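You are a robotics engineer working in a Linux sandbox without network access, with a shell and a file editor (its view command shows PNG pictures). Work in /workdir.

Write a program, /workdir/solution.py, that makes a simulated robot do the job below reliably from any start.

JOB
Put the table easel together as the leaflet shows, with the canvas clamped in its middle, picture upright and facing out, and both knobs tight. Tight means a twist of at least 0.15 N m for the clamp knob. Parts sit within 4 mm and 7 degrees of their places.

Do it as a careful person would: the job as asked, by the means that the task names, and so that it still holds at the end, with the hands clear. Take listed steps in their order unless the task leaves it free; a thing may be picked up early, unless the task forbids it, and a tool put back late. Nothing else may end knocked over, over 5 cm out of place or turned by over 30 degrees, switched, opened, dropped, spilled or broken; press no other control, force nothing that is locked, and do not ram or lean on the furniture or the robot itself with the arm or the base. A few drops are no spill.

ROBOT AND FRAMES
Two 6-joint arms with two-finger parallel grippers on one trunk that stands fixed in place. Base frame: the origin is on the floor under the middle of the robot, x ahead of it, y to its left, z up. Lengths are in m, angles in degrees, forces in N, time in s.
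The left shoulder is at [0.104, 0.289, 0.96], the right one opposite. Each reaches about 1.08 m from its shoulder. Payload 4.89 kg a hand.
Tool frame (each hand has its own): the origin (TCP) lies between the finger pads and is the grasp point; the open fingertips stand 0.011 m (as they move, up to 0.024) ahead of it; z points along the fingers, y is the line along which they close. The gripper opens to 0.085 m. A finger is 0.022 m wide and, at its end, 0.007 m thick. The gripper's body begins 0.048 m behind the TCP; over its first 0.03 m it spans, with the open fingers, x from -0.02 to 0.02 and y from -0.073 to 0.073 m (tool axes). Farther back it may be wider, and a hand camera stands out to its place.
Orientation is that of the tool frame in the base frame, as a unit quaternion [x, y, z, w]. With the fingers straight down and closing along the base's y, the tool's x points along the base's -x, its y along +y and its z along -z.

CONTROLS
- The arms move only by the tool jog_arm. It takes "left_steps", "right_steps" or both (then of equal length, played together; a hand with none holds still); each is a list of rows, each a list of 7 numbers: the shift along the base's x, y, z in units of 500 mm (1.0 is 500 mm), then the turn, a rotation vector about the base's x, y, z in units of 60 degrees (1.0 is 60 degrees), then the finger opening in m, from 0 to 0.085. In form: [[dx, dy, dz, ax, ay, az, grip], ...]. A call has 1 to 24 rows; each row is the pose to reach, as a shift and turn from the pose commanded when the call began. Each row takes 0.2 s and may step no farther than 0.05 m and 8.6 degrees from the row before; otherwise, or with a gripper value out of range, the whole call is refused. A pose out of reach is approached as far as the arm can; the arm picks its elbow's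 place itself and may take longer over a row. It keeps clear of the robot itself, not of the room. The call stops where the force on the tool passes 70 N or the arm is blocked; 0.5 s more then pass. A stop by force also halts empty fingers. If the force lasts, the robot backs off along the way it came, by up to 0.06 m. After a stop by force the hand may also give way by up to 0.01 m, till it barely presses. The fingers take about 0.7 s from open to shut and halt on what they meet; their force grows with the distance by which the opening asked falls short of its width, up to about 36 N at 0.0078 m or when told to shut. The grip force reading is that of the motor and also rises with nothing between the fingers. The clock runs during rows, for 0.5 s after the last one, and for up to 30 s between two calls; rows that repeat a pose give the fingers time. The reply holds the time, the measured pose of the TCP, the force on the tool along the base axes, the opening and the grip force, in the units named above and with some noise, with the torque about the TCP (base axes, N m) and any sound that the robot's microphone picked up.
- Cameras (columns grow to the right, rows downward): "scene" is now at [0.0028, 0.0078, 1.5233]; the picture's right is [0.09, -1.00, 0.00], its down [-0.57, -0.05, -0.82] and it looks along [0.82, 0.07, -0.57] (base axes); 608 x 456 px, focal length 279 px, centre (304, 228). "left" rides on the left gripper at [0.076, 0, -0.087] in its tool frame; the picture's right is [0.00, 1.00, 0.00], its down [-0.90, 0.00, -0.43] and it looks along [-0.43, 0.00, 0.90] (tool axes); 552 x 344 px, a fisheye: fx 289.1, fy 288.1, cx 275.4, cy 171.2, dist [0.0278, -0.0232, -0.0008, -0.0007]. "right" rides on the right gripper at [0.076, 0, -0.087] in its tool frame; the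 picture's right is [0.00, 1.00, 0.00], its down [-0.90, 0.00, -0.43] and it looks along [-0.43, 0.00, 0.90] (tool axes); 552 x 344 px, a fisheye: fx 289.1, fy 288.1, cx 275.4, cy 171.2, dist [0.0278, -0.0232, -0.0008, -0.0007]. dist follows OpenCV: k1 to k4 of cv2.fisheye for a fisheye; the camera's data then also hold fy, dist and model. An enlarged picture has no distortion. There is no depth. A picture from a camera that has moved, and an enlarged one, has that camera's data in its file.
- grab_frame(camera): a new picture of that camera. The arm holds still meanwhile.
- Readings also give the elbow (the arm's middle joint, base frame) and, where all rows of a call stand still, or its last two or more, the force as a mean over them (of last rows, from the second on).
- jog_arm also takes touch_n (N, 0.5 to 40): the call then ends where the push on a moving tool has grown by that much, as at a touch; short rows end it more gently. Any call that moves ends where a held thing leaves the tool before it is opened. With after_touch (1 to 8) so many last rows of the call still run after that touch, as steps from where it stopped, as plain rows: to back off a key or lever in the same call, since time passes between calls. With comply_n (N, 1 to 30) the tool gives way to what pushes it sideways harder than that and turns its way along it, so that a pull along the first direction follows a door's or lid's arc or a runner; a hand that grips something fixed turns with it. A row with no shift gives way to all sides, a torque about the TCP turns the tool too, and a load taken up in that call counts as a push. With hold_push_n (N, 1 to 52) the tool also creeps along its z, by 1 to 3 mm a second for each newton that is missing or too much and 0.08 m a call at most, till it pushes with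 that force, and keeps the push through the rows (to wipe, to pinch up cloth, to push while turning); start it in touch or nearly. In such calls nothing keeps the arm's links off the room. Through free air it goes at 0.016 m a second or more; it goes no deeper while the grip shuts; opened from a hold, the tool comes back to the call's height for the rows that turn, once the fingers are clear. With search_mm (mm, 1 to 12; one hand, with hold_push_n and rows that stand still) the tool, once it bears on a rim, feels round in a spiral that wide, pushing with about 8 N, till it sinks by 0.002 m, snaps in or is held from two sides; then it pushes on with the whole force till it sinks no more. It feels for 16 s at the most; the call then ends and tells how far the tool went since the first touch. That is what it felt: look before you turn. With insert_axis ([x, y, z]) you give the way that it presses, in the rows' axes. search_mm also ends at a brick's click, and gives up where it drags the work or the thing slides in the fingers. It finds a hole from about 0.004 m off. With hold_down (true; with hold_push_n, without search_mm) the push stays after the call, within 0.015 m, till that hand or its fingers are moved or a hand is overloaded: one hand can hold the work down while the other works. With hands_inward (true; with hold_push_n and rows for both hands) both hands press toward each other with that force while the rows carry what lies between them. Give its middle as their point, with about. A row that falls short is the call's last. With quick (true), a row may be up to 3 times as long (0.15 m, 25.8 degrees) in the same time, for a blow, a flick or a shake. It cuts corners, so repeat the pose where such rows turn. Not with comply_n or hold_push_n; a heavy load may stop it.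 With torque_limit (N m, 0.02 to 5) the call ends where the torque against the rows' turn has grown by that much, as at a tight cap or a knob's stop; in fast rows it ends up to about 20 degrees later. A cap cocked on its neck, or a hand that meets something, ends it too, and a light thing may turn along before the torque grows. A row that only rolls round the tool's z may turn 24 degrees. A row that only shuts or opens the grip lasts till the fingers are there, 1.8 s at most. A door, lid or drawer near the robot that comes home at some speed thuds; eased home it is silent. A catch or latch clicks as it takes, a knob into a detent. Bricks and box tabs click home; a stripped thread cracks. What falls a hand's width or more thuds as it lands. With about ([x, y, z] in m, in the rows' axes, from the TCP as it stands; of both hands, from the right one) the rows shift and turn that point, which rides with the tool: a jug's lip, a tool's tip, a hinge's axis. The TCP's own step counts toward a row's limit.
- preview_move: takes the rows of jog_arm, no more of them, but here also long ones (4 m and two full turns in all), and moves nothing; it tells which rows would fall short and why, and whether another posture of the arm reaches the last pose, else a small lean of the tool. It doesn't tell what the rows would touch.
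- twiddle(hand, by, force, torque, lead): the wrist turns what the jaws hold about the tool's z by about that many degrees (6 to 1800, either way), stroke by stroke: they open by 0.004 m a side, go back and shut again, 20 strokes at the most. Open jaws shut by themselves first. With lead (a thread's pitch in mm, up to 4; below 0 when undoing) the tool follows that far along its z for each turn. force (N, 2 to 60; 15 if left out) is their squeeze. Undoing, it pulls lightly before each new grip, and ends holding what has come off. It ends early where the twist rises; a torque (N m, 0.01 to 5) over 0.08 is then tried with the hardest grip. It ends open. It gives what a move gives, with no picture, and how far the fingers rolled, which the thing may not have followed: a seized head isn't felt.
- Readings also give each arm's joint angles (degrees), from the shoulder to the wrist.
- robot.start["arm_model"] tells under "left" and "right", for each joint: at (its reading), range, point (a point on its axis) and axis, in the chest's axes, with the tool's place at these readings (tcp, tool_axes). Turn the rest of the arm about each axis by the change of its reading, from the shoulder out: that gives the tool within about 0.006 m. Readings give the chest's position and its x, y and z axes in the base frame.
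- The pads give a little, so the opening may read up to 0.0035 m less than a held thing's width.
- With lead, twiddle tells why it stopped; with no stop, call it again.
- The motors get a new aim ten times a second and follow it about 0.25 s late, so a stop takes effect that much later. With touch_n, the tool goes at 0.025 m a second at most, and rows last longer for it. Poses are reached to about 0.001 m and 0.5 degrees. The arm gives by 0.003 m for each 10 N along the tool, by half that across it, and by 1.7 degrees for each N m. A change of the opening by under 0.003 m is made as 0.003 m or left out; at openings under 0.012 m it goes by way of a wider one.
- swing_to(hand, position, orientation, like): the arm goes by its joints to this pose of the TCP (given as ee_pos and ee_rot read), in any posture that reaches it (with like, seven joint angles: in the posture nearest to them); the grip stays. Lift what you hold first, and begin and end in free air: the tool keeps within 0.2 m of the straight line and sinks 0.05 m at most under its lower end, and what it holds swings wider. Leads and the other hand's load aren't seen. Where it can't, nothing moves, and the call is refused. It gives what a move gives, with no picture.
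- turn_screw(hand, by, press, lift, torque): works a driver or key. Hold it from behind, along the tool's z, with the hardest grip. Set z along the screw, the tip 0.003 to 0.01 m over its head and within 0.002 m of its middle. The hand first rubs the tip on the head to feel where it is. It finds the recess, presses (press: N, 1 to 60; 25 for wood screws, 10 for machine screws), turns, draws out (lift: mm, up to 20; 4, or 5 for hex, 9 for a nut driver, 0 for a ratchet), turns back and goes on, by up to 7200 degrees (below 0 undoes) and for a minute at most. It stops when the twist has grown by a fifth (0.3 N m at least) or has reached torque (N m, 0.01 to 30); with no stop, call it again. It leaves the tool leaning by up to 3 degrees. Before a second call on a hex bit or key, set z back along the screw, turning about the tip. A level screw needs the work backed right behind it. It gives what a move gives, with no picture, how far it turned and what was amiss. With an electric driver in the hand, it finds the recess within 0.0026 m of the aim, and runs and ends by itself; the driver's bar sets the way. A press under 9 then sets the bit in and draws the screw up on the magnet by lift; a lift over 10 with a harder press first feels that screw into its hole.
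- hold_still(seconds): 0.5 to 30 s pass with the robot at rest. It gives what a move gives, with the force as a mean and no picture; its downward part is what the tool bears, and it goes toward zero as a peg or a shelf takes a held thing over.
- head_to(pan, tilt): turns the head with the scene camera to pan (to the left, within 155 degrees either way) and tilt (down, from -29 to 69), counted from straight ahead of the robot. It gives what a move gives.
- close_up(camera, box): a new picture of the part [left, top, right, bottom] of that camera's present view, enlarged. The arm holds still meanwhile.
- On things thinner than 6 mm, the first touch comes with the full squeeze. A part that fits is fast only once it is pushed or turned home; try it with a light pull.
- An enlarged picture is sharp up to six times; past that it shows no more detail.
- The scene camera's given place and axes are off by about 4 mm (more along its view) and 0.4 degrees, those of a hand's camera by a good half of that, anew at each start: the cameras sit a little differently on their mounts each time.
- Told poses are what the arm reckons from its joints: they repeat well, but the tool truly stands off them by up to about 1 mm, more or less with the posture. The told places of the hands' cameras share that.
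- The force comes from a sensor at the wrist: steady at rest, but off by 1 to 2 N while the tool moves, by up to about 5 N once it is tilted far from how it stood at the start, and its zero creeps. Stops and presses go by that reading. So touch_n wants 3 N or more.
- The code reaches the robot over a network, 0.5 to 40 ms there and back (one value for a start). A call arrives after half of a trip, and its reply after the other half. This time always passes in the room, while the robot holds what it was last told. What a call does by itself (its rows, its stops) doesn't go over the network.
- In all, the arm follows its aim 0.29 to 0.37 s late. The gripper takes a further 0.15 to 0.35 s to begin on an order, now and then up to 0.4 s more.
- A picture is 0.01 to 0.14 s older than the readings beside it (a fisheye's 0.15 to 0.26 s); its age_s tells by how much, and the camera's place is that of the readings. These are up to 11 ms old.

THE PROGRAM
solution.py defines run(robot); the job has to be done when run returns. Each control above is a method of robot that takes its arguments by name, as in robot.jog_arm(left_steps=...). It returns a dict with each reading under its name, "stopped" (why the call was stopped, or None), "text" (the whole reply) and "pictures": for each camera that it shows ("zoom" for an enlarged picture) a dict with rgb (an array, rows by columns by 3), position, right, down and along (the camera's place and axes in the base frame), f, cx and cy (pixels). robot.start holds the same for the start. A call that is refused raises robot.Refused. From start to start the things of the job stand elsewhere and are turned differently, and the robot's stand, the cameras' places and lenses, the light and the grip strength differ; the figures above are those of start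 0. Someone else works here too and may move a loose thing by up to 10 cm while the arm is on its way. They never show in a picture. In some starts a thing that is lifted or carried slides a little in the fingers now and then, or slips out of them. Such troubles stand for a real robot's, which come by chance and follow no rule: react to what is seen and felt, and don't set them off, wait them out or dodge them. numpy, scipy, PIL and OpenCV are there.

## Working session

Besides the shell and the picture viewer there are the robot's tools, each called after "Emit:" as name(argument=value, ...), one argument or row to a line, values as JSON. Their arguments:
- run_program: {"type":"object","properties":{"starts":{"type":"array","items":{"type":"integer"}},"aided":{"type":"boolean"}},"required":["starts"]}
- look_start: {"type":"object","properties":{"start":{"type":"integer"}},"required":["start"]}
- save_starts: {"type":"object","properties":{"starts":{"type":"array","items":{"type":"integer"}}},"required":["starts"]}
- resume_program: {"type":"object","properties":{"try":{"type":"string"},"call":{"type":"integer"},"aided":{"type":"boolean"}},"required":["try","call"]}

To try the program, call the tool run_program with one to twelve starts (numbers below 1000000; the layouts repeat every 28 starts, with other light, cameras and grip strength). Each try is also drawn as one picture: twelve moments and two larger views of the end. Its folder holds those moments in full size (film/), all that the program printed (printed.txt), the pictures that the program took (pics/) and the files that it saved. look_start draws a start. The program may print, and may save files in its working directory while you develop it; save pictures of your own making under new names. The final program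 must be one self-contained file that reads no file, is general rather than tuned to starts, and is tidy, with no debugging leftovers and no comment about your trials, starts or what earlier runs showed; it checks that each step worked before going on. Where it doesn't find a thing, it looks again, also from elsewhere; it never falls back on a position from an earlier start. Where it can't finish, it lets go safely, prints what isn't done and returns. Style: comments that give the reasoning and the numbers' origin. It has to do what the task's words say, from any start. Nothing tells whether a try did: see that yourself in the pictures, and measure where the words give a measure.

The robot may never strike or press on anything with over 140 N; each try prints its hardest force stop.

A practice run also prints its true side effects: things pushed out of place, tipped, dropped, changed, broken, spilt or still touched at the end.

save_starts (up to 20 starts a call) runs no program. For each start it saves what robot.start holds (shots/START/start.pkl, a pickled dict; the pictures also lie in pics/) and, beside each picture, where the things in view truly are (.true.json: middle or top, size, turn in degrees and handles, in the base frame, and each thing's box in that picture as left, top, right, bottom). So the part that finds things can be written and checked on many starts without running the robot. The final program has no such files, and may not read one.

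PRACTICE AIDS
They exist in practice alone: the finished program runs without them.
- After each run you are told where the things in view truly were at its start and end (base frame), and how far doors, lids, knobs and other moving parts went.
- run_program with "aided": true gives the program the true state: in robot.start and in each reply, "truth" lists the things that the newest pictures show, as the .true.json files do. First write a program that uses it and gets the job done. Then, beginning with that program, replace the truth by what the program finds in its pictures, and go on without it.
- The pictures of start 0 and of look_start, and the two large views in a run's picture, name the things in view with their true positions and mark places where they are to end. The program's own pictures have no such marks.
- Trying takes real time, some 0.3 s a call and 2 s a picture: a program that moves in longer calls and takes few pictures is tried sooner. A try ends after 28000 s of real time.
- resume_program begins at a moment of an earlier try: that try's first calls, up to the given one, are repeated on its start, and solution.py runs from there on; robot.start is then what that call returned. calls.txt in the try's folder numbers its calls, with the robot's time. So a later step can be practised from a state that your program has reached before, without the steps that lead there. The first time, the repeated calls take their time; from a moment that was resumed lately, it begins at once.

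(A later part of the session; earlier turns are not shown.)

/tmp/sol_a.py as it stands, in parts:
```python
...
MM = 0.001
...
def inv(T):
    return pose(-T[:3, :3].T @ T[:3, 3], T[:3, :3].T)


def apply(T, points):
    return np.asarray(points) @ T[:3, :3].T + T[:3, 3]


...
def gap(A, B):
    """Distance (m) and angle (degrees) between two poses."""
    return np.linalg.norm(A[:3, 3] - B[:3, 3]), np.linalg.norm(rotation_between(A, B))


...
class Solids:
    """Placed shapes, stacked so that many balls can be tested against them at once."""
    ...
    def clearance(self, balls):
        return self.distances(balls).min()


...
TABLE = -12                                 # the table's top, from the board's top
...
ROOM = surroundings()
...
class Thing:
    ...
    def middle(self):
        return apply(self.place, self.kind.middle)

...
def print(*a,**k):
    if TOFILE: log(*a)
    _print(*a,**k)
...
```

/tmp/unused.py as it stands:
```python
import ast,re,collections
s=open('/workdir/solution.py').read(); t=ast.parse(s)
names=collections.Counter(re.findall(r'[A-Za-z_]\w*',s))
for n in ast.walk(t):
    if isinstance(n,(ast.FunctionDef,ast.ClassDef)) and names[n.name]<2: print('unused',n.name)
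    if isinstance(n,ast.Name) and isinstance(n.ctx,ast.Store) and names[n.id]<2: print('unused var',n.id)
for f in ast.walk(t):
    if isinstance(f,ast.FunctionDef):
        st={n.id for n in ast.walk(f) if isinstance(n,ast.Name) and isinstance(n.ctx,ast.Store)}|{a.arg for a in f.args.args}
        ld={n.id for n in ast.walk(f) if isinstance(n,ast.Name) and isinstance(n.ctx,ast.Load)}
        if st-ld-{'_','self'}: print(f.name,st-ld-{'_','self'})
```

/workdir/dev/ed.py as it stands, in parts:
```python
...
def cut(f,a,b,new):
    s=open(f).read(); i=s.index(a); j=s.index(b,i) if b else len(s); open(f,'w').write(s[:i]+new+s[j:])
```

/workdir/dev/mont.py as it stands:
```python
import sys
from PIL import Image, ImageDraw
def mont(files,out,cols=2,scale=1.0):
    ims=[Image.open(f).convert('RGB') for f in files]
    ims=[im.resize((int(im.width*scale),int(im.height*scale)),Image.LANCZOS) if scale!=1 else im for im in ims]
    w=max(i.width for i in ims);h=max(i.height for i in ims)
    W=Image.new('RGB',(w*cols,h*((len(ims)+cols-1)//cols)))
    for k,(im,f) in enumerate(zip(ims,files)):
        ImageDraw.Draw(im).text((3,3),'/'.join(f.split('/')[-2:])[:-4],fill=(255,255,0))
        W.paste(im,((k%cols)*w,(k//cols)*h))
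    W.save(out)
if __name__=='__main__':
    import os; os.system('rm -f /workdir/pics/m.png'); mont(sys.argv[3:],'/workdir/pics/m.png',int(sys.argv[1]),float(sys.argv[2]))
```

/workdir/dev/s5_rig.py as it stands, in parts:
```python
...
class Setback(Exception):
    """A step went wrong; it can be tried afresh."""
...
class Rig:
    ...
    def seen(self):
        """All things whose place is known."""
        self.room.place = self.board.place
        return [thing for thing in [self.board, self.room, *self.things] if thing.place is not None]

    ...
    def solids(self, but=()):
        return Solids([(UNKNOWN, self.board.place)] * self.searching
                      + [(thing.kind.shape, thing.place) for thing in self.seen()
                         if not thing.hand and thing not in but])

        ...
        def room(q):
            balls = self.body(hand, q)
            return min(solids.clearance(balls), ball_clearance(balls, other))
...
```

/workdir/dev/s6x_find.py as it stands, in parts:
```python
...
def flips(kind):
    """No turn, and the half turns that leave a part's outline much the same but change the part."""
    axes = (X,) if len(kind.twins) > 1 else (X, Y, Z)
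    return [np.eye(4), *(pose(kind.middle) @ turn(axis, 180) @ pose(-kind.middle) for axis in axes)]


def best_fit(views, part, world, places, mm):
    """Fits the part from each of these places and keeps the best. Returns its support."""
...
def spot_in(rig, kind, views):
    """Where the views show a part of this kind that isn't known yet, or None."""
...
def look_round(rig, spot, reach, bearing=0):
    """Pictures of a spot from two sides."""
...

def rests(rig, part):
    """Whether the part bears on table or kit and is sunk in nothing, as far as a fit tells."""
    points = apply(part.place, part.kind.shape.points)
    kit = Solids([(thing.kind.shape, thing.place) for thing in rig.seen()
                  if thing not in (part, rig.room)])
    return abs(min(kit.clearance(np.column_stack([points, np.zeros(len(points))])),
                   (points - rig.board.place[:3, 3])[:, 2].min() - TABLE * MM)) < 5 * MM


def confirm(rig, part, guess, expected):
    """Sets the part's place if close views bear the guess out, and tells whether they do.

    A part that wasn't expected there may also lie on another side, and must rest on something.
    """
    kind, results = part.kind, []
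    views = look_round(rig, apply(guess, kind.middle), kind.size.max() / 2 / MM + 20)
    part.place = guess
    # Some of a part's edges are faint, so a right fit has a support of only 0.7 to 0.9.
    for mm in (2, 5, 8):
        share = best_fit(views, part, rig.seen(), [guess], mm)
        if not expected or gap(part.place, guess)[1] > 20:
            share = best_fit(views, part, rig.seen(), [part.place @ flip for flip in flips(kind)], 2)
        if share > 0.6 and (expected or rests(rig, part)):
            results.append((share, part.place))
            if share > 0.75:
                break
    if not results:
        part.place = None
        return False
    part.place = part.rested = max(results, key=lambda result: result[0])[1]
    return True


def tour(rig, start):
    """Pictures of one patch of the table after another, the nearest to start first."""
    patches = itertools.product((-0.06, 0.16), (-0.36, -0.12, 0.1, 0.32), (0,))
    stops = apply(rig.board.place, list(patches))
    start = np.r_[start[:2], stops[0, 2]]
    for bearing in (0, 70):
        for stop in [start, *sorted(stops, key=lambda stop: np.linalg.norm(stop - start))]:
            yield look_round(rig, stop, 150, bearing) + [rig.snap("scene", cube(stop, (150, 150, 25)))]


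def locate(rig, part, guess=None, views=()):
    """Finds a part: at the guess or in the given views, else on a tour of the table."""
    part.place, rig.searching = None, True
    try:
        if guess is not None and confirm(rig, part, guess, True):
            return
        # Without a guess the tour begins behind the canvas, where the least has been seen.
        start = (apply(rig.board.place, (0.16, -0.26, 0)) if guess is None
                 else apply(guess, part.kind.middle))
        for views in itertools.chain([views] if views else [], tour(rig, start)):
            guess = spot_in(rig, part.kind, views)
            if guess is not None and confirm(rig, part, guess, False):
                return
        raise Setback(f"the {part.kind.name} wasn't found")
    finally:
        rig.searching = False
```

View /workdir/pics/m.png

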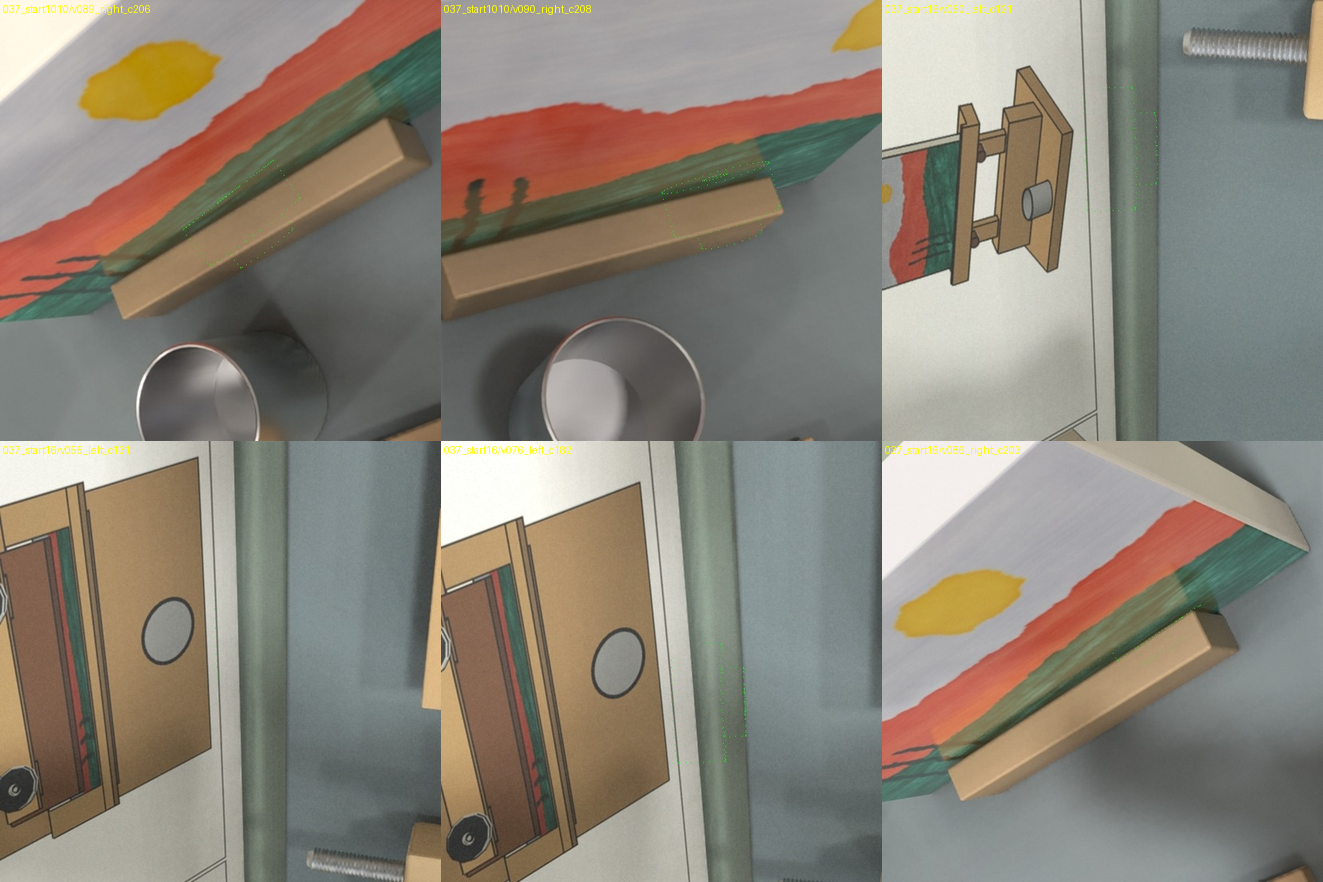

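View /workdir/pics/cups.png

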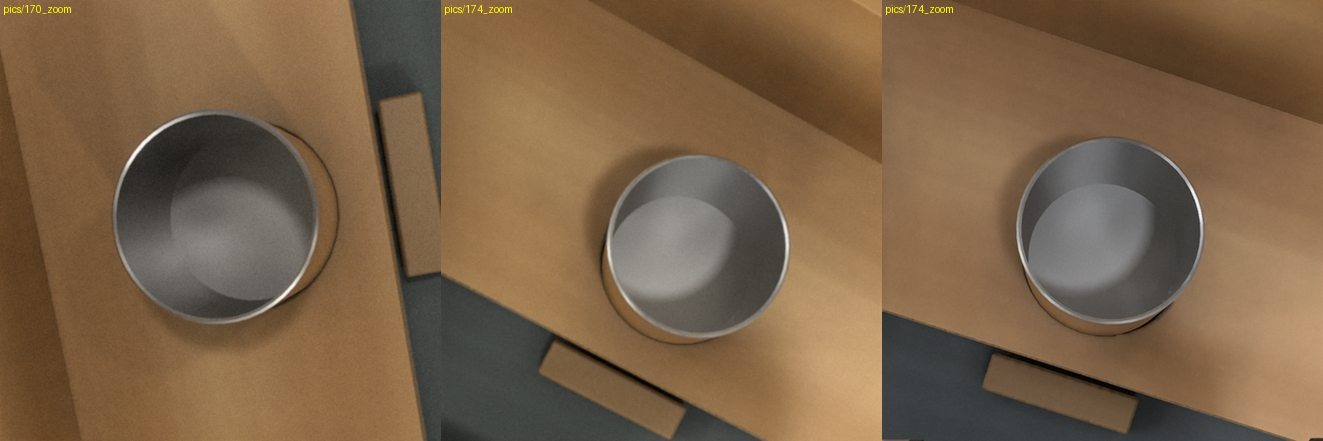

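```bash
cd /workdir/dev; cat > /tmp/e.py <<'E'
from ed import *
f='s6x_find.py'
cut(f,'def rests(rig, part):','def tour(rig, start):','''def rests(rig, part):
    """Whether the part bears on table or kit and is sunk in nothing, as far as a fit tells."""
    points = apply(part.place, part.kind.shape.points)
    kit = Solids([(thing.kind.shape, thing.place) for thing in rig.seen()
                  if thing not in (part, rig.room)])
    over = min(kit.clearance(np.column_stack([points, np.zeros(len(points))])),
               (points - rig.board.place[:3, 3])[:, 2].min() - TABLE * MM)
    # The room is drawn larger than it is, so only the part's core has to be clear of it.
    core = np.r_[apply(inv(rig.room.place), part.middle()), 0.25 * part.kind.size.min()]
    return abs(over) < 5 * MM and ROOM.solids.clearance(core[None]) > 0


def examine(rig, part, guess, expected):
    """Fits the part to close views of a guess. Returns the fit's support and its place.

    A part that wasn't expected there may also lie on another side, and must rest on something.
    """
    kind, results = part.kind, [(0, guess)]
    views = look_round(rig, apply(guess, kind.middle), kind.size.max() / 2 / MM + 20)
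    part.place = guess
    for mm in (2, 5, 8) if views else ():
        share = best_fit(views, part, rig.seen(), [guess], mm)
        if not expected or gap(part.place, guess)[1] > 20:
            share = best_fit(views, part, rig.seen(), [part.place @ flip for flip in flips(kind)], 2)
        if expected or rests(rig, part):
            results.append((share, part.place))
            if share > 0.75:
                break
    part.place = None
    return max(results, key=lambda result: result[0])


''')
s=open(f).read()
i=s.index('def locate(rig, part, guess=None, views=()):')
s=s[:i]+'''def locate(rig, part, guess=None, views=()):
    """Finds a part: at the guess or in the given views, else on a tour of the table.

    Some of a part's edges are faint, so a right fit has a support of only 0.6 to 0.9. Stray edges
    give up to 0.7. A weak find away from the guess is thus taken only if the tour shows no better.
    """
    part.place, rig.searching = None, True
    try:
        finds = [(0, None) if guess is None else examine(rig, part, guess, True)]
        if finds[0][0] < 0.6:
            # Without a guess the tour begins behind the canvas, where the least has been seen.
            start = (apply(rig.board.place, (0.16, -0.26, 0)) if guess is None
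                     else apply(guess, part.kind.middle))
            for views in itertools.chain([views] if views else [], tour(rig, start)):
                guess = spot_in(rig, part.kind, views)
                if guess is not None:
                    finds.append(examine(rig, part, guess, False))
                    if finds[-1][0] > 0.7:
                        break
    finally:
        rig.searching = False
    share, place = max(finds, key=lambda result: result[0])
    if share < 0.6:
        raise Setback(f"the {part.kind.name} wasn't found")
    part.place = part.rested = place


'''
open(f,'w').write(s)
E
PYTHONPATH=. python3 /tmp/e.py; grep -n "confirm" s[0-9]*.py t3.py t5.py; sed -n '/^def rests/,$p' s6x_find.py; cat t3.py t5.py | head -120; cat ed.py; cat build.py
```

```text
def rests(rig, part):
    """Whether the part bears on table or kit and is sunk in nothing, as far as a fit tells."""
    points = apply(part.place, part.kind.shape.points)
    kit = Solids([(thing.kind.shape, thing.place) for thing in rig.seen()
                  if thing not in (part, rig.room)])
    over = min(kit.clearance(np.column_stack([points, np.zeros(len(points))])),
               (points - rig.board.place[:3, 3])[:, 2].min() - TABLE * MM)
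    # The room is drawn larger than it is, so only the part's core has to be clear of it.
    core = np.r_[apply(inv(rig.room.place), part.middle()), 0.25 * part.kind.size.min()]
    return abs(over) < 5 * MM and ROOM.solids.clearance(core[None]) > 0


def examine(rig, part, guess, expected):
    """Fits the part to close views of a guess. Returns the fit's support and its place.

    A part that wasn't expected there may also lie on another side, and must rest on something.
    """
    kind, results = part.kind, [(0, guess)]
    views = look_round(rig, apply(guess, kind.middle), kind.size.max() / 2 / MM + 20)
    part.place = guess
    for mm in (2, 5, 8) if views else ():
        share = best_fit(views, part, rig.seen(), [guess], mm)
        if not expected or gap(part.place, guess)[1] > 20:
            share = best_fit(views, part, rig.seen(), [part.place @ flip for flip in flips(kind)], 2)
        if expected or rests(rig, part):
            results.append((share, part.place))
            if share > 0.75:
                break
    part.place = None
    return max(results, key=lambda result: result[0])


def tour(rig, start):
    """Pictures of one patch of the table after another, the nearest to start first."""
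    patches = itertools.product((-0.06, 0.16), (-0.36, -0.12, 0.1, 0.32), (0,))
    stops = apply(rig.board.place, list(patches))
    start = np.r_[start[:2], stops[0, 2]]
    for bearing in (0, 70):
        for stop in [start, *sorted(stops, key=lambda stop: np.linalg.norm(stop - start))]:
            yield look_round(rig, stop, 150, bearing) + [rig.snap("scene", cube(stop, (150, 150, 25)))]


def locate(rig, part, guess=None, views=()):
    """Finds a part: at the guess or in the given views, else on a tour of the table.

    Some of a part's edges are faint, so a right fit has a support of only 0.6 to 0.9. Stray edges
    give up to 0.7. A weak find away from the guess is thus taken only if the tour shows no better.
    """
    part.place, rig.searching = None, True
    try:
        finds = [(0, None) if guess is None else examine(rig, part, guess, True)]
        if finds[0][0] < 0.6:
            # Without a guess the tour begins behind the canvas, where the least has been seen.
            start = (apply(rig.board.place, (0.16, -0.26, 0)) if guess is None
                     else apply(guess, part.kind.middle))
            for views in itertools.chain([views] if views else [], tour(rig, start)):
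                guess = spot_in(rig, part.kind, views)
                if guess is not None:
                    finds.append(examine(rig, part, guess, False))
                    if finds[-1][0] > 0.7:
                        break
    finally:
        rig.searching = False
    share, place = max(finds, key=lambda result: result[0])
    if share < 0.6:
        raise Setback(f"the {part.kind.name} wasn't found")
    part.place = part.rested = place


def loose_from_truth(rig, truth):
    out={}
    for t in truth:
        k={'canvas clamp':CLAMP,'clamp knob':KNOB,'rinsing cup':CUP}.get(t['name'])
        if k: out.setdefault(k,[]).append(t)
    return out
def wrap(name,after):
    f=globals()[name]
    def g(*a,**k):
        t=_time.process_time(); r=f(*a,**k); after(r,_time.process_time()-t,*a); return r
    globals()[name]=g
_cur=[None]
def where(seat):
    p=seat.part; h=p.hand; rig=_rig[0]
    return f"{rel(p.place,seat.place())} F{rig.force(h)@seat.place()[:3,:3] if h else ''} T{np.array(rig.reading[h+'_ft_torque'])@seat.place()[:3,:3] if h else ''}"
wrap('usable',lambda r,t,rig,seat:(_cur.__setitem__(0,seat),log('== usable',seat.part.kind.name,{h:[float(round(g.cost,2)) for g in r[h][::len(seat.part.kind.twins)]][:8] for h in r},f'{t:.1f}s')))
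wrap('any_hold',lambda r,t,rig,part:log('any_hold',r[2],round(r[0].pinch.width,3),r[0].opening,rel(part.place@r[0].entry),r[1],'skew',round(gap(r[0].tool,r[0].entry)[1]),f'{t:.1f}s'))
wrap('choose_pick',lambda r,t,rig,part,w,n:(r or part in rig.things) and log('pick',r and (r[2],round(r[0].pinch.width,3),rel(r[0].tool,np.eye(4)),r[1],'skew',round(gap(r[0].tool,r[0].entry)[1]),'passes',len(r[3])),f'{t:.1f}s'))
wrap('take',lambda r,t,rig,hand,part,g:log('take',r,hand,rig.reading[hand+'_grip_width'],rig.reading[hand+'_grasp_force'],rel(part.grasp.tool,g.tool) if r else ''))
wrap('see_held',lambda r,t,rig,part,views,*a:log('see_held',round(r,2),[tuple(np.round(support([v],[part],rig.seen()),2).tolist()) for v in views],'grasp',rel(part.grasp.tool,np.eye(4))))
wrap('see_lying',lambda r,t,rig,hand,part,*a:log('see_lying',r,rel(part.place)))
wrap('look_at_joint',lambda r,t,rig,seat:log('  joint',where(seat),[rel(m.place,rig.things[0].place@BLOCK) for m in seat.mates if m.kind is UPRIGHT]))
wrap('carry',lambda r,t,*a:log('  carry',where(_cur[0])))
wrap('slide',lambda r,t,*a:log('  slide',where(_cur[0])))
wrap('feel_in',lambda r,t,*a:log('  feel',where(_cur[0]),[l for l in _rig[0].reading['text'].split('\n') if not l.startswith(('left_','right_','chest','head','time'))]))
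wrap('grope',lambda r,t,*a:log('  groped'))
wrap('hand_over',lambda r,t,rig,part,g,place:log('handed to',part.hand,rel(place)))
_play=Rig.play
def play(self,hand,poses,**o):
    r=_play(self,hand,poses,**o)
    for l in self.reading['text'].split('\n'):
        if any(w in l for w in('leant','sound','heard','click','thud','crack','touch')) and 'first touch' not in l: log('NOTE',l)
    return r
Rig.play=play
def from_truth(name,centre,yaw,tilt):
    k={'canvas clamp':CLAMP,'clamp knob':KNOB,'rinsing cup':CUP}[name]
    return Thing(k,pose(centre)@turn(Z,yaw+90)@turn(Y,tilt)@pose(-k.middle))
wrap('sweep',lambda r,t,*a:log('  sweep',r))
wrap('height_on_stud',lambda r,t,rig,seat,h:log('  on stud',round(r,2),'to_go',round(seat.to_go)))
_tw=[]
def _twr(rig,hand,axis):
    return round(float((rig.reading[hand+'_ft_torque']+np.cross((rig.tool(hand)-axis)[:3,3],rig.force(hand)))@axis[:3,2]),2)
def _sw(r,t,rig,hand,axis,deg,mm): _tw.append((_twr(rig,hand,axis),rig.force(hand)@axis[:3,:3]))
wrap('swing',_sw)
_stroke=stroke
def stroke(rig,seat,hand,degrees):
    axis=seat.place(); z=_twr(rig,hand,axis); F=rig.force(hand)@axis[:3,:3]; _tw.clear()
    try: return _stroke(rig,seat,hand,degrees)
    finally: log('  stroke',round(degrees),'to_go',round(seat.to_go),'tw',seat.twists and round(seat.twists[-1],2),[round(t-z,2) for t,_ in _tw],'un',round(_twr(rig,hand,axis)-z,2),_tw and (_tw[-1][1]-F).round(1))
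_k=[0]
def _pi(r,t,rig,seat):
    log('DONE',seat.part.kind.name,f'cpu {t:.0f}')
    if SAVE: save_state(rig,f'state{_k[0]}.pkl')
    _k[0]+=1
wrap('put_in',_pi)
wrap('survey',lambda r,t,rig:save_state(rig))
wrap('set_down',lambda r,t,rig,p,*a:log('set_down',rel(p.place)))
wrap('press_pegs',lambda r,t,*a:log('pressed pegs'))
wrap('pegs_are_home',lambda r,t,rig:log('pegs home',r,[rel(p.place,p.seat.place()) for p in rig.easel if p.kind is PEG],'base',rel(rig.easel[0].place)))
_fe=find_easel; _sup=support
def find_easel(rig):
    global support
    def support(*a):
        r=_sup(*a); log('   easel support',round(r[0],2),r[1],rel(rig.easel[0].place)); return r
    try: _fe(rig)
    finally: support=_sup
    log('find_easel',rel(rig.easel[0].place))
_plan=Rig.plan
def plan(self,hand,start,end,slack):
    t=_time.process_time(); r=_plan(self,hand,start,end,slack)
    if r is None: log('NOPLAN',hand,slack,f'{_time.process_time()-t:.0f}s')
    return r
Rig.plan=plan
def sub(f,a,b,n=1):
    s=open(f).read(); assert a in s,(f,a); open(f,'w').write(s.replace(a,b,n))
def cut(f,a,b,new):
    s=open(f).read(); i=s.index(a); j=s.index(b,i) if b else len(s); open(f,'w').write(s[:i]+new+s[j:])
import sys,glob
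parts=sorted(glob.glob('/workdir/dev/s[0-9]*_*.py'))+['/workdir/dev/'+f for f in sys.argv[1:]]
open('/workdir/solution.py','w').write('\n\n\n'.join(open(p).read().strip('\n') for p in parts)+'\n')
```

```bash
cd /workdir/dev; python3 build.py; cd ..; awk 'length>105' solution.py; python3 /tmp/unused.py; python3 -m pyflakes solution.py 2>&1 | head; PYTHONPATH=.:$PYTHONPATH python3 -c "import solution; print('ok')"; wc -l solution.py; cp solution.py dev/solution_038.py
```

```text
python3.13: No module named pyflakes
ok
2536 solution.py
```

Emit:
run_program(
  starts=[2030,2043,2018,2016,2017,2019,2022,2023,2024,2027],
)

```text
start 2030: the program ran to its end; ended at 1975 s after 914 calls; force stops 0; side effects: none; picture: runs/038_start2030/film.png
truly, at the start (base frame, m): easel upright middle [0.785, 0.356, 0.757], turned -90.0 degrees; ledge peg middle [0.665, 0.201, 0.768], turned -90.0 degrees; easel upright middle [0.785, 0.296, 0.757], turned -90.0 degrees; ledge peg middle [0.665, 0.101, 0.768], turned -90.0 degrees; easel ledge middle [0.755, 0.427, 0.753], turned 0.0 degrees; painted canvas middle [0.895, -0.129, 0.807], turned -90.0 degrees; canvas clamp middle [0.83, -0.12, 0.753], turned 91.0 degrees; easel top rail middle [0.755, 0.516, 0.748], turned 0.0 degrees; rinsing cup middle [0.993, -0.025, 0.75], turned -84.0 degrees; clamp knob middle [0.734, -0.245, 0.75], turned 27.0 degrees; clamp knob middle [0.682, -0.255, 0.75], turned -45.0 degrees; manikin hand middle [0.755, -0.334, 0.764], turned -90.0 degrees; manikin waist middle [0.673, -0.429, 0.751], turned -90.0 degrees; easel parts board middle [0.785, 0.151, 0.75], turned -90.0 degrees; manikin forearm middle [0.755, -0.399, 0.77], turned -90.0 degrees; easel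 base middle [0.822, 0.151, 0.776], turned -90.0 degrees
truly, at the end (base frame, m): easel upright middle [0.858, 0.204, 0.916], turned -92.0 degrees; ledge peg middle [0.84, 0.205, 0.845], turned 98.0 degrees; easel upright middle [0.854, 0.094, 0.916], turned -92.0 degrees; ledge peg middle [0.836, 0.095, 0.845], turned 98.0 degrees; easel ledge middle [0.839, 0.15, 0.864], turned -92.0 degrees; painted canvas middle [0.844, 0.149, 0.933], turned -92.0 degrees; canvas clamp middle [0.863, 0.149, 1.001], turned -92.0 degrees; easel top rail middle [0.88, 0.15, 1.044], turned -92.0 degrees; rinsing cup middle [0.762, 0.152, 0.774], turned 19.0 degrees; clamp knob middle [0.88, 0.094, 1.058], turned -9.0 degrees; clamp knob middle [0.883, 0.203, 1.058], turned -61.0 degrees; manikin waist middle [0.673, -0.429, 0.751], turned -90.0 degrees; manikin upper arm middle [0.755, -0.464, 0.776], turned -90.0 degrees; manikin forearm middle [0.755, -0.399, 0.77], turned -90.0 degrees
Setback: the ledge slipped out of the fingers.
Setback: the top rail slipped out of the fingers.
The easel is put together, and both knobs are tight.

start 2043: the program ran to its end; ended at 1957 s after 921 calls; force stops 0; side effects: none; picture: runs/038_start2043/film.png
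truly, at the start (base frame, m): easel upright middle [0.835, 0.306, 0.757], turned -90.0 degrees; ledge peg middle [0.715, 0.151, 0.768], turned -90.0 degrees; easel upright middle [0.835, 0.246, 0.757], turned -90.0 degrees; ledge peg middle [0.715, 0.051, 0.768], turned -90.0 degrees; easel ledge middle [0.805, 0.377, 0.753], turned 0.0 degrees; painted canvas middle [0.945, -0.179, 0.807], turned -90.0 degrees; canvas clamp middle [0.772, -0.064, 0.75], turned -165.0 degrees; easel top rail middle [0.805, 0.466, 0.748], turned 0.0 degrees; clamp knob middle [0.761, -0.268, 0.75], turned -85.0 degrees; clamp knob middle [0.893, -0.098, 0.75], turned -37.0 degrees
truly, at the end (base frame, m): easel upright middle [0.908, 0.154, 0.916], turned -92.0 degrees; ledge peg middle [0.89, 0.156, 0.845], turned -112.0 degrees; easel upright middle [0.905, 0.045, 0.916], turned -92.0 degrees; ledge peg middle [0.886, 0.046, 0.845], turned -112.0 degrees; easel ledge middle [0.889, 0.101, 0.864], turned -92.0 degrees; painted canvas middle [0.894, 0.102, 0.934], turned -92.0 degrees; canvas clamp middle [0.914, 0.1, 1.001], turned -92.0 degrees; easel top rail middle [0.931, 0.099, 1.044], turned -92.0 degrees; rinsing cup middle [0.812, 0.103, 0.774], turned -17.0 degrees; clamp knob middle [0.935, 0.153, 1.058], turned -70.0 degrees; clamp knob middle [0.931, 0.045, 1.058], turned -136.0 degrees; manikin waist middle [0.723, -0.479, 0.751], turned -90.0 degrees
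The easel is put together, and both knobs are tight.

start 2018: the program ran to its end; ended at 1947 s after 910 calls; force stops 0; side effects: none; picture: runs/038_start2018/film.png
truly, at the start (base frame, m): easel upright middle [0.785, 0.406, 0.757], turned -90.0 degrees; ledge peg middle [0.665, 0.251, 0.768], turned -90.0 degrees; easel upright middle [0.785, 0.346, 0.757], turned -90.0 degrees; ledge peg middle [0.665, 0.151, 0.768], turned -90.0 degrees; easel ledge middle [0.755, 0.477, 0.753], turned 0.0 degrees; painted canvas middle [0.895, -0.079, 0.807], turned -90.0 degrees; canvas clamp middle [0.769, -0.083, 0.75], turned -90.0 degrees; easel top rail middle [0.755, 0.566, 0.748], turned 0.0 degrees; rinsing cup middle [0.835, -0.055, 0.763], turned -163.0 degrees; clamp knob middle [0.695, 0.051, 0.75], turned 75.0 degrees; manikin hand middle [0.755, -0.284, 0.764], turned -90.0 degrees; manikin waist middle [0.673, -0.379, 0.751], turned -90.0 degrees; manikin forearm middle [0.755, -0.349, 0.77], turned -90.0 degrees
truly, at the end (base frame, m): easel upright middle [0.857, 0.255, 0.916], turned -90.0 degrees; ledge peg middle [0.839, 0.256, 0.845], turned 88.0 degrees; easel upright middle [0.857, 0.146, 0.916], turned -90.0 degrees; ledge peg middle [0.839, 0.146, 0.845], turned 87.0 degrees; easel ledge middle [0.84, 0.201, 0.864], turned -90.0 degrees; painted canvas middle [0.845, 0.202, 0.934], turned -90.0 degrees; canvas clamp middle [0.865, 0.2, 1.001], turned -90.0 degrees; easel top rail middle [0.882, 0.201, 1.044], turned -90.0 degrees; rinsing cup middle [0.763, 0.201, 0.774], turned 106.0 degrees; clamp knob middle [0.883, 0.146, 1.058], turned 40.0 degrees; clamp knob middle [0.883, 0.255, 1.058], turned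 -97.0 degrees; manikin waist middle [0.673, -0.379, 0.751], turned -90.0 degrees; manikin upper arm middle [0.755, -0.414, 0.776], turned -90.0 degrees; manikin upper arm middle [0.755, -0.644, 0.776], turned -90.0 degrees
Setback: the upright didn't go in.
Setback: the clamp slipped out of the fingers.
Setback: the left arm was stopped on its way.
The easel is put together, and both knobs are tight.

start 2016: the program ran to its end; ended at 2001 s after 948 calls; force stops 0; side effects: none; picture: runs/038_start2016/film.png
truly, at the start (base frame, m): easel upright middle [0.785, 0.406, 0.757], turned -90.0 degrees; ledge peg middle [0.665, 0.251, 0.768], turned -90.0 degrees; easel upright middle [0.785, 0.346, 0.757], turned -90.0 degrees; ledge peg middle [0.665, 0.151, 0.768], turned -90.0 degrees; easel ledge middle [0.755, 0.477, 0.753], turned 0.0 degrees; painted canvas middle [0.895, -0.079, 0.807], turned -90.0 degrees; canvas clamp middle [0.754, -0.134, 0.753], turned -106.0 degrees; easel top rail middle [0.755, 0.566, 0.748], turned 0.0 degrees; rinsing cup middle [0.737, 0.008, 0.763], turned -155.0 degrees; clamp knob middle [0.637, -0.103, 0.75], turned 14.0 degrees; clamp knob middle [0.966, -0.073, 0.738], turned 163.0 degrees; easel base middle [0.822, 0.201, 0.776], turned -90.0 degrees; easel parts board middle [0.785, 0.201, 0.75], turned -90.0 degrees; manikin hand middle [0.755, -0.284, 0.764], turned -90.0 degrees
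truly, at the end (base frame, m): easel upright middle [0.858, 0.256, 0.916], turned -91.0 degrees; ledge peg middle [0.84, 0.256, 0.845], turned 84.0 degrees; easel upright middle [0.856, 0.146, 0.916], turned -91.0 degrees; ledge peg middle [0.838, 0.147, 0.845], turned 84.0 degrees; easel ledge middle [0.839, 0.202, 0.864], turned -91.0 degrees; painted canvas middle [0.845, 0.202, 0.934], turned -91.0 degrees; canvas clamp middle [0.865, 0.201, 1.001], turned -91.0 degrees; easel top rail middle [0.882, 0.202, 1.044], turned -91.0 degrees; rinsing cup middle [0.763, 0.203, 0.774], turned 38.0 degrees; clamp knob middle [0.882, 0.146, 1.058], turned -15.0 degrees; clamp knob middle [0.884, 0.255, 1.058], turned 91.0 degrees; manikin waist middle [0.673, -0.379, 0.751], turned -90.0 degrees; manikin upper arm middle [0.755, -0.414, 0.776], turned -90.0 degrees; manikin upper arm middle [0.755, -0.644, 0.776], turned -90.0 degrees
Setback: the clamp isn't home.
Setback: the clamp isn't home.
The easel is put together, and both knobs are tight.

start 2017: the program ran to its end; ended at 1786 s after 872 calls; force stops 0; side effects: none; picture: runs/038_start2017/film.png
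truly, at the start (base frame, m): easel upright middle [0.835, 0.356, 0.757], turned -90.0 degrees; ledge peg middle [0.715, 0.201, 0.768], turned -90.0 degrees; easel upright middle [0.835, 0.296, 0.757], turned -90.0 degrees; ledge peg middle [0.715, 0.101, 0.768], turned -90.0 degrees; easel ledge middle [0.805, 0.427, 0.753], turned 0.0 degrees; painted canvas middle [0.945, -0.129, 0.807], turned -90.0 degrees; canvas clamp middle [0.812, -0.073, 0.75], turned -106.0 degrees; easel top rail middle [0.805, 0.516, 0.748], turned 0.0 degrees; clamp knob middle [0.682, -0.003, 0.75], turned -21.0 degrees; clamp knob middle [0.713, -0.23, 0.75], turned -108.0 degrees; manikin hand middle [0.805, -0.334, 0.764], turned -90.0 degrees
truly, at the end (base frame, m): easel upright middle [0.908, 0.205, 0.916], turned -90.0 degrees; ledge peg middle [0.89, 0.205, 0.845], turned -124.0 degrees; easel upright middle [0.908, 0.096, 0.916], turned -90.0 degrees; ledge peg middle [0.89, 0.096, 0.845], turned -124.0 degrees; easel ledge middle [0.89, 0.151, 0.864], turned -90.0 degrees; painted canvas middle [0.896, 0.152, 0.934], turned -90.0 degrees; canvas clamp middle [0.916, 0.15, 1.001], turned -90.0 degrees; easel top rail middle [0.933, 0.151, 1.044], turned -90.0 degrees; rinsing cup middle [0.814, 0.151, 0.774], turned -144.0 degrees; clamp knob middle [0.934, 0.096, 1.058], turned -60.0 degrees; clamp knob middle [0.934, 0.205, 1.058], turned -104.0 degrees; manikin waist middle [0.723, -0.429, 0.751], turned -90.0 degrees
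The easel is put together, and both knobs are tight.

start 2019: the program ran to its end; ended at 2269 s after 1088 calls; force stops 0; side effects: none; picture: runs/038_start2019/film.png
truly, at the start (base frame, m): easel upright middle [0.835, 0.356, 0.757], turned -90.0 degrees; ledge peg middle [0.715, 0.201, 0.768], turned -90.0 degrees; easel upright middle [0.835, 0.296, 0.757], turned -90.0 degrees; ledge peg middle [0.715, 0.101, 0.768], turned -90.0 degrees; easel ledge middle [0.805, 0.427, 0.753], turned 0.0 degrees; painted canvas middle [0.945, -0.129, 0.807], turned -90.0 degrees; canvas clamp middle [0.755, -0.19, 0.75], turned -178.0 degrees; easel top rail middle [0.805, 0.516, 0.748], turned 0.0 degrees; rinsing cup middle [0.696, -0.083, 0.763], turned -81.0 degrees; clamp knob middle [0.782, -0.129, 0.75], turned 76.0 degrees; manikin hand middle [0.805, -0.334, 0.764], turned -90.0 degrees; manikin waist middle [0.723, -0.429, 0.751], turned -90.0 degrees; manikin forearm middle [0.805, -0.399, 0.77], turned -90.0 degrees
truly, at the end (base frame, m): easel upright middle [0.908, 0.205, 0.916], turned -89.0 degrees; ledge peg middle [0.89, 0.205, 0.845], turned -92.0 degrees; easel upright middle [0.909, 0.095, 0.916], turned -89.0 degrees; ledge peg middle [0.891, 0.095, 0.845], turned -92.0 degrees; easel ledge middle [0.891, 0.151, 0.864], turned -89.0 degrees; painted canvas middle [0.897, 0.15, 0.934], turned -89.0 degrees; canvas clamp middle [0.917, 0.15, 1.001], turned -89.0 degrees; easel top rail middle [0.933, 0.151, 1.044], turned -89.0 degrees; rinsing cup middle [0.815, 0.149, 0.774], turned 128.0 degrees; clamp knob middle [0.936, 0.096, 1.058], turned 81.0 degrees; clamp knob middle [0.935, 0.205, 1.058], turned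 -62.0 degrees; manikin waist middle [0.723, -0.429, 0.751], turned -90.0 degrees
Setback: the cup isn't where it was.
The easel is put together, and both knobs are tight.

start 2022: the program ran to its end; ended at 2086 s after 969 calls; force stops 0; side effects: none; picture: runs/038_start2022/film.png
truly, at the start (base frame, m): easel upright middle [0.835, 0.306, 0.757], turned -90.0 degrees; ledge peg middle [0.715, 0.151, 0.768], turned -90.0 degrees; easel upright middle [0.835, 0.246, 0.757], turned -90.0 degrees; ledge peg middle [0.715, 0.051, 0.768], turned -90.0 degrees; easel ledge middle [0.805, 0.377, 0.753], turned 0.0 degrees; painted canvas middle [0.945, -0.179, 0.807], turned -90.0 degrees; canvas clamp middle [1.005, -0.133, 0.745], turned -93.0 degrees; easel top rail middle [0.805, 0.466, 0.748], turned 0.0 degrees; rinsing cup middle [0.789, -0.056, 0.763], turned 94.0 degrees; clamp knob middle [0.775, -0.125, 0.75], turned 30.0 degrees; clamp knob middle [0.684, -0.143, 0.75], turned -19.0 degrees; manikin hand middle [0.805, -0.384, 0.764], turned -90.0 degrees; manikin forearm middle [0.805, -0.449, 0.77], turned -90.0 degrees; manikin waist middle [0.723, -0.479, 0.751], turned -90.0 degrees; manikin hips middle [0.905, -0.374, 0.777], turned -90.0 degrees
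truly, at the end (base frame, m): easel upright middle [0.907, 0.156, 0.916], turned -90.0 degrees; ledge peg middle [0.889, 0.156, 0.845], turned 100.0 degrees; easel upright middle [0.906, 0.046, 0.916], turned -90.0 degrees; ledge peg middle [0.888, 0.046, 0.845], turned 95.0 degrees; easel ledge middle [0.889, 0.101, 0.864], turned -90.0 degrees; painted canvas middle [0.895, 0.101, 0.933], turned -90.0 degrees; canvas clamp middle [0.915, 0.1, 1.001], turned -90.0 degrees; easel top rail middle [0.932, 0.101, 1.044], turned -90.0 degrees; rinsing cup middle [0.813, 0.101, 0.774], turned -53.0 degrees; clamp knob middle [0.933, 0.046, 1.058], turned -7.0 degrees; clamp knob middle [0.934, 0.155, 1.058], turned -53.0 degrees; manikin waist middle [0.723, -0.479, 0.751], turned -90.0 degrees
Setback: the right hand didn't get the clamp.
Setback: the clamp slipped out of the fingers.
Setback: the clamp didn't go in.
The easel is put together, and both knobs are tight.

start 2023: the program ran to its end; ended at 2266 s after 1080 calls; force stops 0; side effects: none; picture: runs/038_start2023/film.png
truly, at the start (base frame, m): easel upright middle [0.885, 0.356, 0.757], turned -90.0 degrees; ledge peg middle [0.765, 0.201, 0.768], turned -90.0 degrees; easel upright middle [0.885, 0.296, 0.757], turned -90.0 degrees; ledge peg middle [0.765, 0.101, 0.768], turned -90.0 degrees; easel ledge middle [0.855, 0.427, 0.753], turned 0.0 degrees; painted canvas middle [0.995, -0.129, 0.807], turned -90.0 degrees; canvas clamp middle [0.943, -0.178, 0.75], turned -86.0 degrees; easel top rail middle [0.855, 0.516, 0.748], turned 0.0 degrees; rinsing cup middle [0.77, -0.099, 0.763], turned 38.0 degrees; clamp knob middle [0.848, -0.158, 0.75], turned 81.0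 degrees; clamp knob middle [0.73, -0.024, 0.75], turned 42.0 degrees; manikin hand middle [0.855, -0.334, 0.764], turned -90.0 degrees
truly, at the end (base frame, m): easel upright middle [0.959, 0.205, 0.916], turned -91.0 degrees; ledge peg middle [0.941, 0.206, 0.845], turned 69.0 degrees; easel upright middle [0.957, 0.096, 0.916], turned -91.0 degrees; ledge peg middle [0.939, 0.096, 0.845], turned 73.0 degrees; easel ledge middle [0.94, 0.152, 0.864], turned -91.0 degrees; painted canvas middle [0.946, 0.15, 0.934], turned -91.0 degrees; canvas clamp middle [0.966, 0.151, 1.001], turned -91.0 degrees; easel top rail middle [0.983, 0.15, 1.044], turned -91.0 degrees; rinsing cup middle [0.864, 0.153, 0.774], turned 130.0 degrees; clamp knob middle [0.983, 0.096, 1.058], turned 77.0 degrees; clamp knob middle [0.985, 0.204, 1.058], turned 81.0 degrees
Setback: the upright didn't go in.
Setback: the ledge slipped out of the fingers.
Setback: the ledge slipped out of the fingers.
Setback: the clamp isn't home.
Setback: the top rail slipped out of the fingers.
The easel is put together, and both knobs are tight.

start 2024: the program ran to its end; ended at 1876 s after 892 calls; force stops 0; side effects: none; picture: runs/038_start2024/film.png
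truly, at the start (base frame, m): easel upright middle [0.835, 0.306, 0.757], turned -90.0 degrees; ledge peg middle [0.715, 0.151, 0.768], turned -90.0 degrees; easel upright middle [0.835, 0.246, 0.757], turned -90.0 degrees; ledge peg middle [0.715, 0.051, 0.768], turned -90.0 degrees; easel ledge middle [0.805, 0.377, 0.753], turned 0.0 degrees; painted canvas middle [0.945, -0.179, 0.807], turned -90.0 degrees; canvas clamp middle [0.84, -0.241, 0.753], turned 81.0 degrees; easel top rail middle [0.805, 0.466, 0.748], turned 0.0 degrees; rinsing cup middle [0.765, -0.201, 0.763], turned -134.0 degrees; clamp knob middle [0.785, -0.099, 0.75], turned 132.0 degrees; clamp knob middle [0.663, -0.071, 0.741], turned -2.0 degrees; manikin hand middle [0.805, -0.384, 0.764], turned -90.0 degrees; manikin forearm middle [0.805, -0.449, 0.77], turned -90.0 degrees; manikin waist middle [0.723, -0.479, 0.751], turned -90.0 degrees; manikin hips middle [0.905, -0.374, 0.777], turned -90.0 degrees; easel parts board middle [0.835, 0.101, 0.75], turned -90.0 degrees
truly, at the end (base frame, m): easel upright middle [0.908, 0.156, 0.916], turned -91.0 degrees; ledge peg middle [0.89, 0.156, 0.845], turned 109.0 degrees; easel upright middle [0.906, 0.046, 0.916], turned -91.0 degrees; ledge peg middle [0.888, 0.046, 0.845], turned 107.0 degrees; easel ledge middle [0.89, 0.102, 0.864], turned -91.0 degrees; painted canvas middle [0.895, 0.101, 0.934], turned -91.0 degrees; canvas clamp middle [0.915, 0.101, 1.001], turned -91.0 degrees; easel top rail middle [0.932, 0.102, 1.044], turned -91.0 degrees; rinsing cup middle [0.813, 0.103, 0.774], turned 86.0 degrees; clamp knob middle [0.933, 0.046, 1.058], turned 123.0 degrees; clamp knob middle [0.935, 0.155, 1.058], turned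 -104.0 degrees; manikin waist middle [0.723, -0.479, 0.751], turned -90.0 degrees
The easel is put together, and both knobs are tight.

start 2027: the program ran to its end; ended at 2103 s after 976 calls; force stops 0; side effects: none; picture: runs/038_start2027/film.png
truly, at the start (base frame, m): easel upright middle [0.785, 0.306, 0.757], turned -90.0 degrees; ledge peg middle [0.665, 0.151, 0.768], turned -90.0 degrees; easel upright middle [0.785, 0.246, 0.757], turned -90.0 degrees; ledge peg middle [0.665, 0.051, 0.768], turned -90.0 degrees; easel ledge middle [0.755, 0.377, 0.753], turned 0.0 degrees; painted canvas middle [0.895, -0.179, 0.807], turned -90.0 degrees; canvas clamp middle [0.981, -0.199, 0.744], turned 81.0 degrees; easel top rail middle [0.755, 0.466, 0.748], turned 0.0 degrees; rinsing cup middle [0.657, -0.294, 0.763], turned -20.0 degrees; clamp knob middle [0.803, -0.053, 0.75], turned -36.0 degrees; clamp knob middle [0.667, -0.18, 0.75], turned -74.0 degrees; manikin hand middle [0.755, -0.384, 0.764], turned -90.0 degrees; manikin forearm middle [0.755, -0.449, 0.77], turned -90.0 degrees; manikin waist middle [0.673, -0.479, 0.751], turned -90.0 degrees; manikin hips middle [0.855, -0.374, 0.777], turned -90.0 degrees; manikin upper arm middle [0.755, -0.514, 0.776], turned -90.0 degrees
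truly, at the end (base frame, m): easel upright middle [0.857, 0.156, 0.916], turned -90.0 degrees; ledge peg middle [0.839, 0.156, 0.845], turned 93.0 degrees; easel upright middle [0.857, 0.047, 0.916], turned -90.0 degrees; ledge peg middle [0.839, 0.046, 0.845], turned 93.0 degrees; easel ledge middle [0.84, 0.102, 0.864], turned -90.0 degrees; painted canvas middle [0.845, 0.103, 0.934], turned -90.0 degrees; canvas clamp middle [0.865, 0.101, 1.001], turned -90.0 degrees; easel top rail middle [0.882, 0.102, 1.044], turned -90.0 degrees; rinsing cup middle [0.763, 0.101, 0.774], turned -19.0 degrees; clamp knob middle [0.884, 0.047, 1.058], turned -80.0 degrees; clamp knob middle [0.883, 0.156, 1.058], turned -105.0 degrees; manikin waist middle [0.673, -0.479, 0.751], turned -90.0 degrees; manikin upper arm middle [0.755, -0.514, 0.776], turned -90.0 degrees; manikin forearm middle [0.755, -0.449, 0.77], turned -90.0 degrees; manikin hand middle [0.755, -0.384, 0.764], turned -90.0 degrees
Setback: the right hand didn't get the cup.
Setback: the cup slipped out of the fingers.
Setback: the cup slipped out of the fingers.
The easel is put together, and both knobs are tight.
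```

```bash
cd /workdir; cat /tmp/last.py; python3 /tmp/last.py 038; for d in runs/038_*; do echo $d; cat $d/printed.txt | tail -2; ls $d | tr '\n' ' '; echo; done | head -40
```

```text
import glob,json,sys,numpy as np
from PIL import Image, ImageDraw
run=sys.argv[1]; ims=[]
for d in sorted(glob.glob(f'/workdir/runs/{run}_*')):
    im=Image.open(sorted(glob.glob(d+'/film/*.png'))[-1]).convert('RGB')
    a=np.asarray(im).astype(int); w=im.width
    m=(a[...,0]>a[...,1]*1.8)&(a[...,0]>a[...,2]*2.2)&(a[...,0]>70); m[:,:int(w*.4)]=0; m[:,int(w*.65):]=0; m[int(im.height*.55):]=0
    ys,xs=np.nonzero(m); x,y=np.median(xs),np.median(ys); s=w/608
    im=im.crop((int(x-45*s),int(y-55*s),int(x+45*s),int(y+60*s))).resize((270,345),Image.LANCZOS); ImageDraw.Draw(im).text((3,3),d.split('start')[-1],fill=(255,255,0)); ims.append(im)
W=Image.new('RGB',(270*5,345*((len(ims)+4)//5)))
for k,im in enumerate(ims): W.paste(im,(k%5*270,k//5*345))
W.save('/workdir/pics/ends.png')
runs/038_start2016
Setback: the clamp isn't home.
The easel is put together, and both knobs are tight.
calls.txt film film.png pics printed.txt solution.py 
runs/038_start2017
The easel is put together, and both knobs are tight.
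calls.txt film film.png pics printed.txt solution.py 
runs/038_start2018
Setback: the left arm was stopped on its way.
The easel is put together, and both knobs are tight.
calls.txt film film.png pics printed.txt solution.py 
runs/038_start2019
Setback: the cup isn't where it was.
The easel is put together, and both knobs are tight.
calls.txt film film.png pics printed.txt solution.py 
runs/038_start2022
Setback: the clamp didn't go in.
The easel is put together, and both knobs are tight.
calls.txt film film.png pics printed.txt solution.py 
runs/038_start2023
Setback: the top rail slipped out of the fingers.
The easel is put together, and both knobs are tight.
calls.txt film film.png pics printed.txt solution.py 
runs/038_start2024
The easel is put together, and both knobs are tight.
calls.txt film film.png pics printed.txt solution.py 
runs/038_start2027
Setback: the cup slipped out of the fingers.
The easel is put together, and both knobs are tight.
calls.txt film film.png pics printed.txt solution.py 
runs/038_start2030
Setback: the top rail slipped out of the fingers.
The easel is put together, and both knobs are tight.
calls.txt film film.png pics printed.txt solution.py 
runs/038_start2043
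The easel is put together, and both knobs are tight.
calls.txt film film.png pics printed.txt solution.py 
```

View /workdir/pics/ends.png

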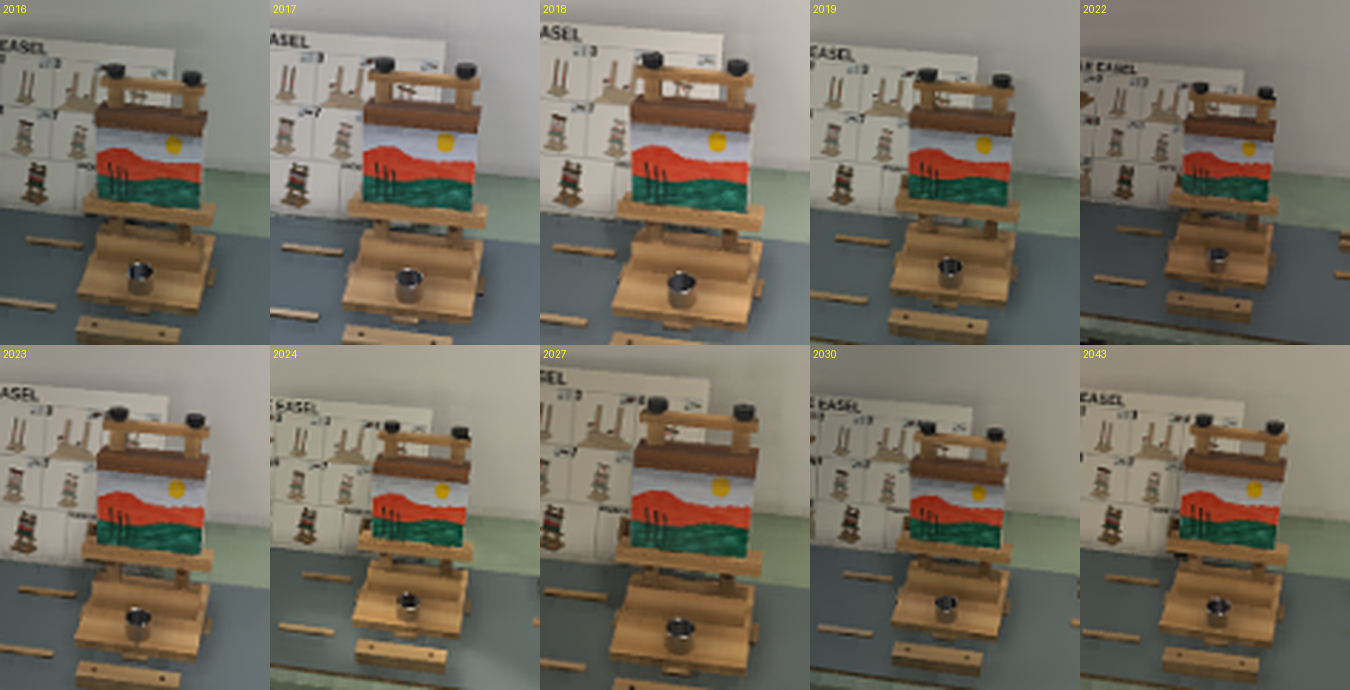

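```bash
cd /workdir/runs; head -5 038_start2018/calls.txt; grep -n -i -E "stop|blocked|left the" 038_start2018/calls.txt | cut -c1-260 | head -40; ls 038_start2018/pics | head -5; ls 038_start2018/pics | wc -l
```

```text
1 1.1 s head_to
2 2.1 s hold_still
3 2.1 s grab_frame
4 2.2 s close_up
5 5.7 s jog_arm
000_left.json
000_left.png
000_right.json
000_right.png
000_scene.json
304
```

```bash
cd /workdir/runs; cat 038_start2016/pics/130_zoom.json | head -c 600; echo; python3 - <<'E'
import glob,sys
sys.path.insert(0,'/workdir/dev')
from PIL import Image, ImageDraw
fs=sorted(glob.glob('/workdir/runs/038_start2016/pics/*_zoom.png'))
print(len(fs))
from mont import mont
mont(fs[76:136],'/workdir/pics/m.png',10,0.26)
E
```

```text
158cat: 038_start2016/pics/130_zoom.json: No such file or directory
```

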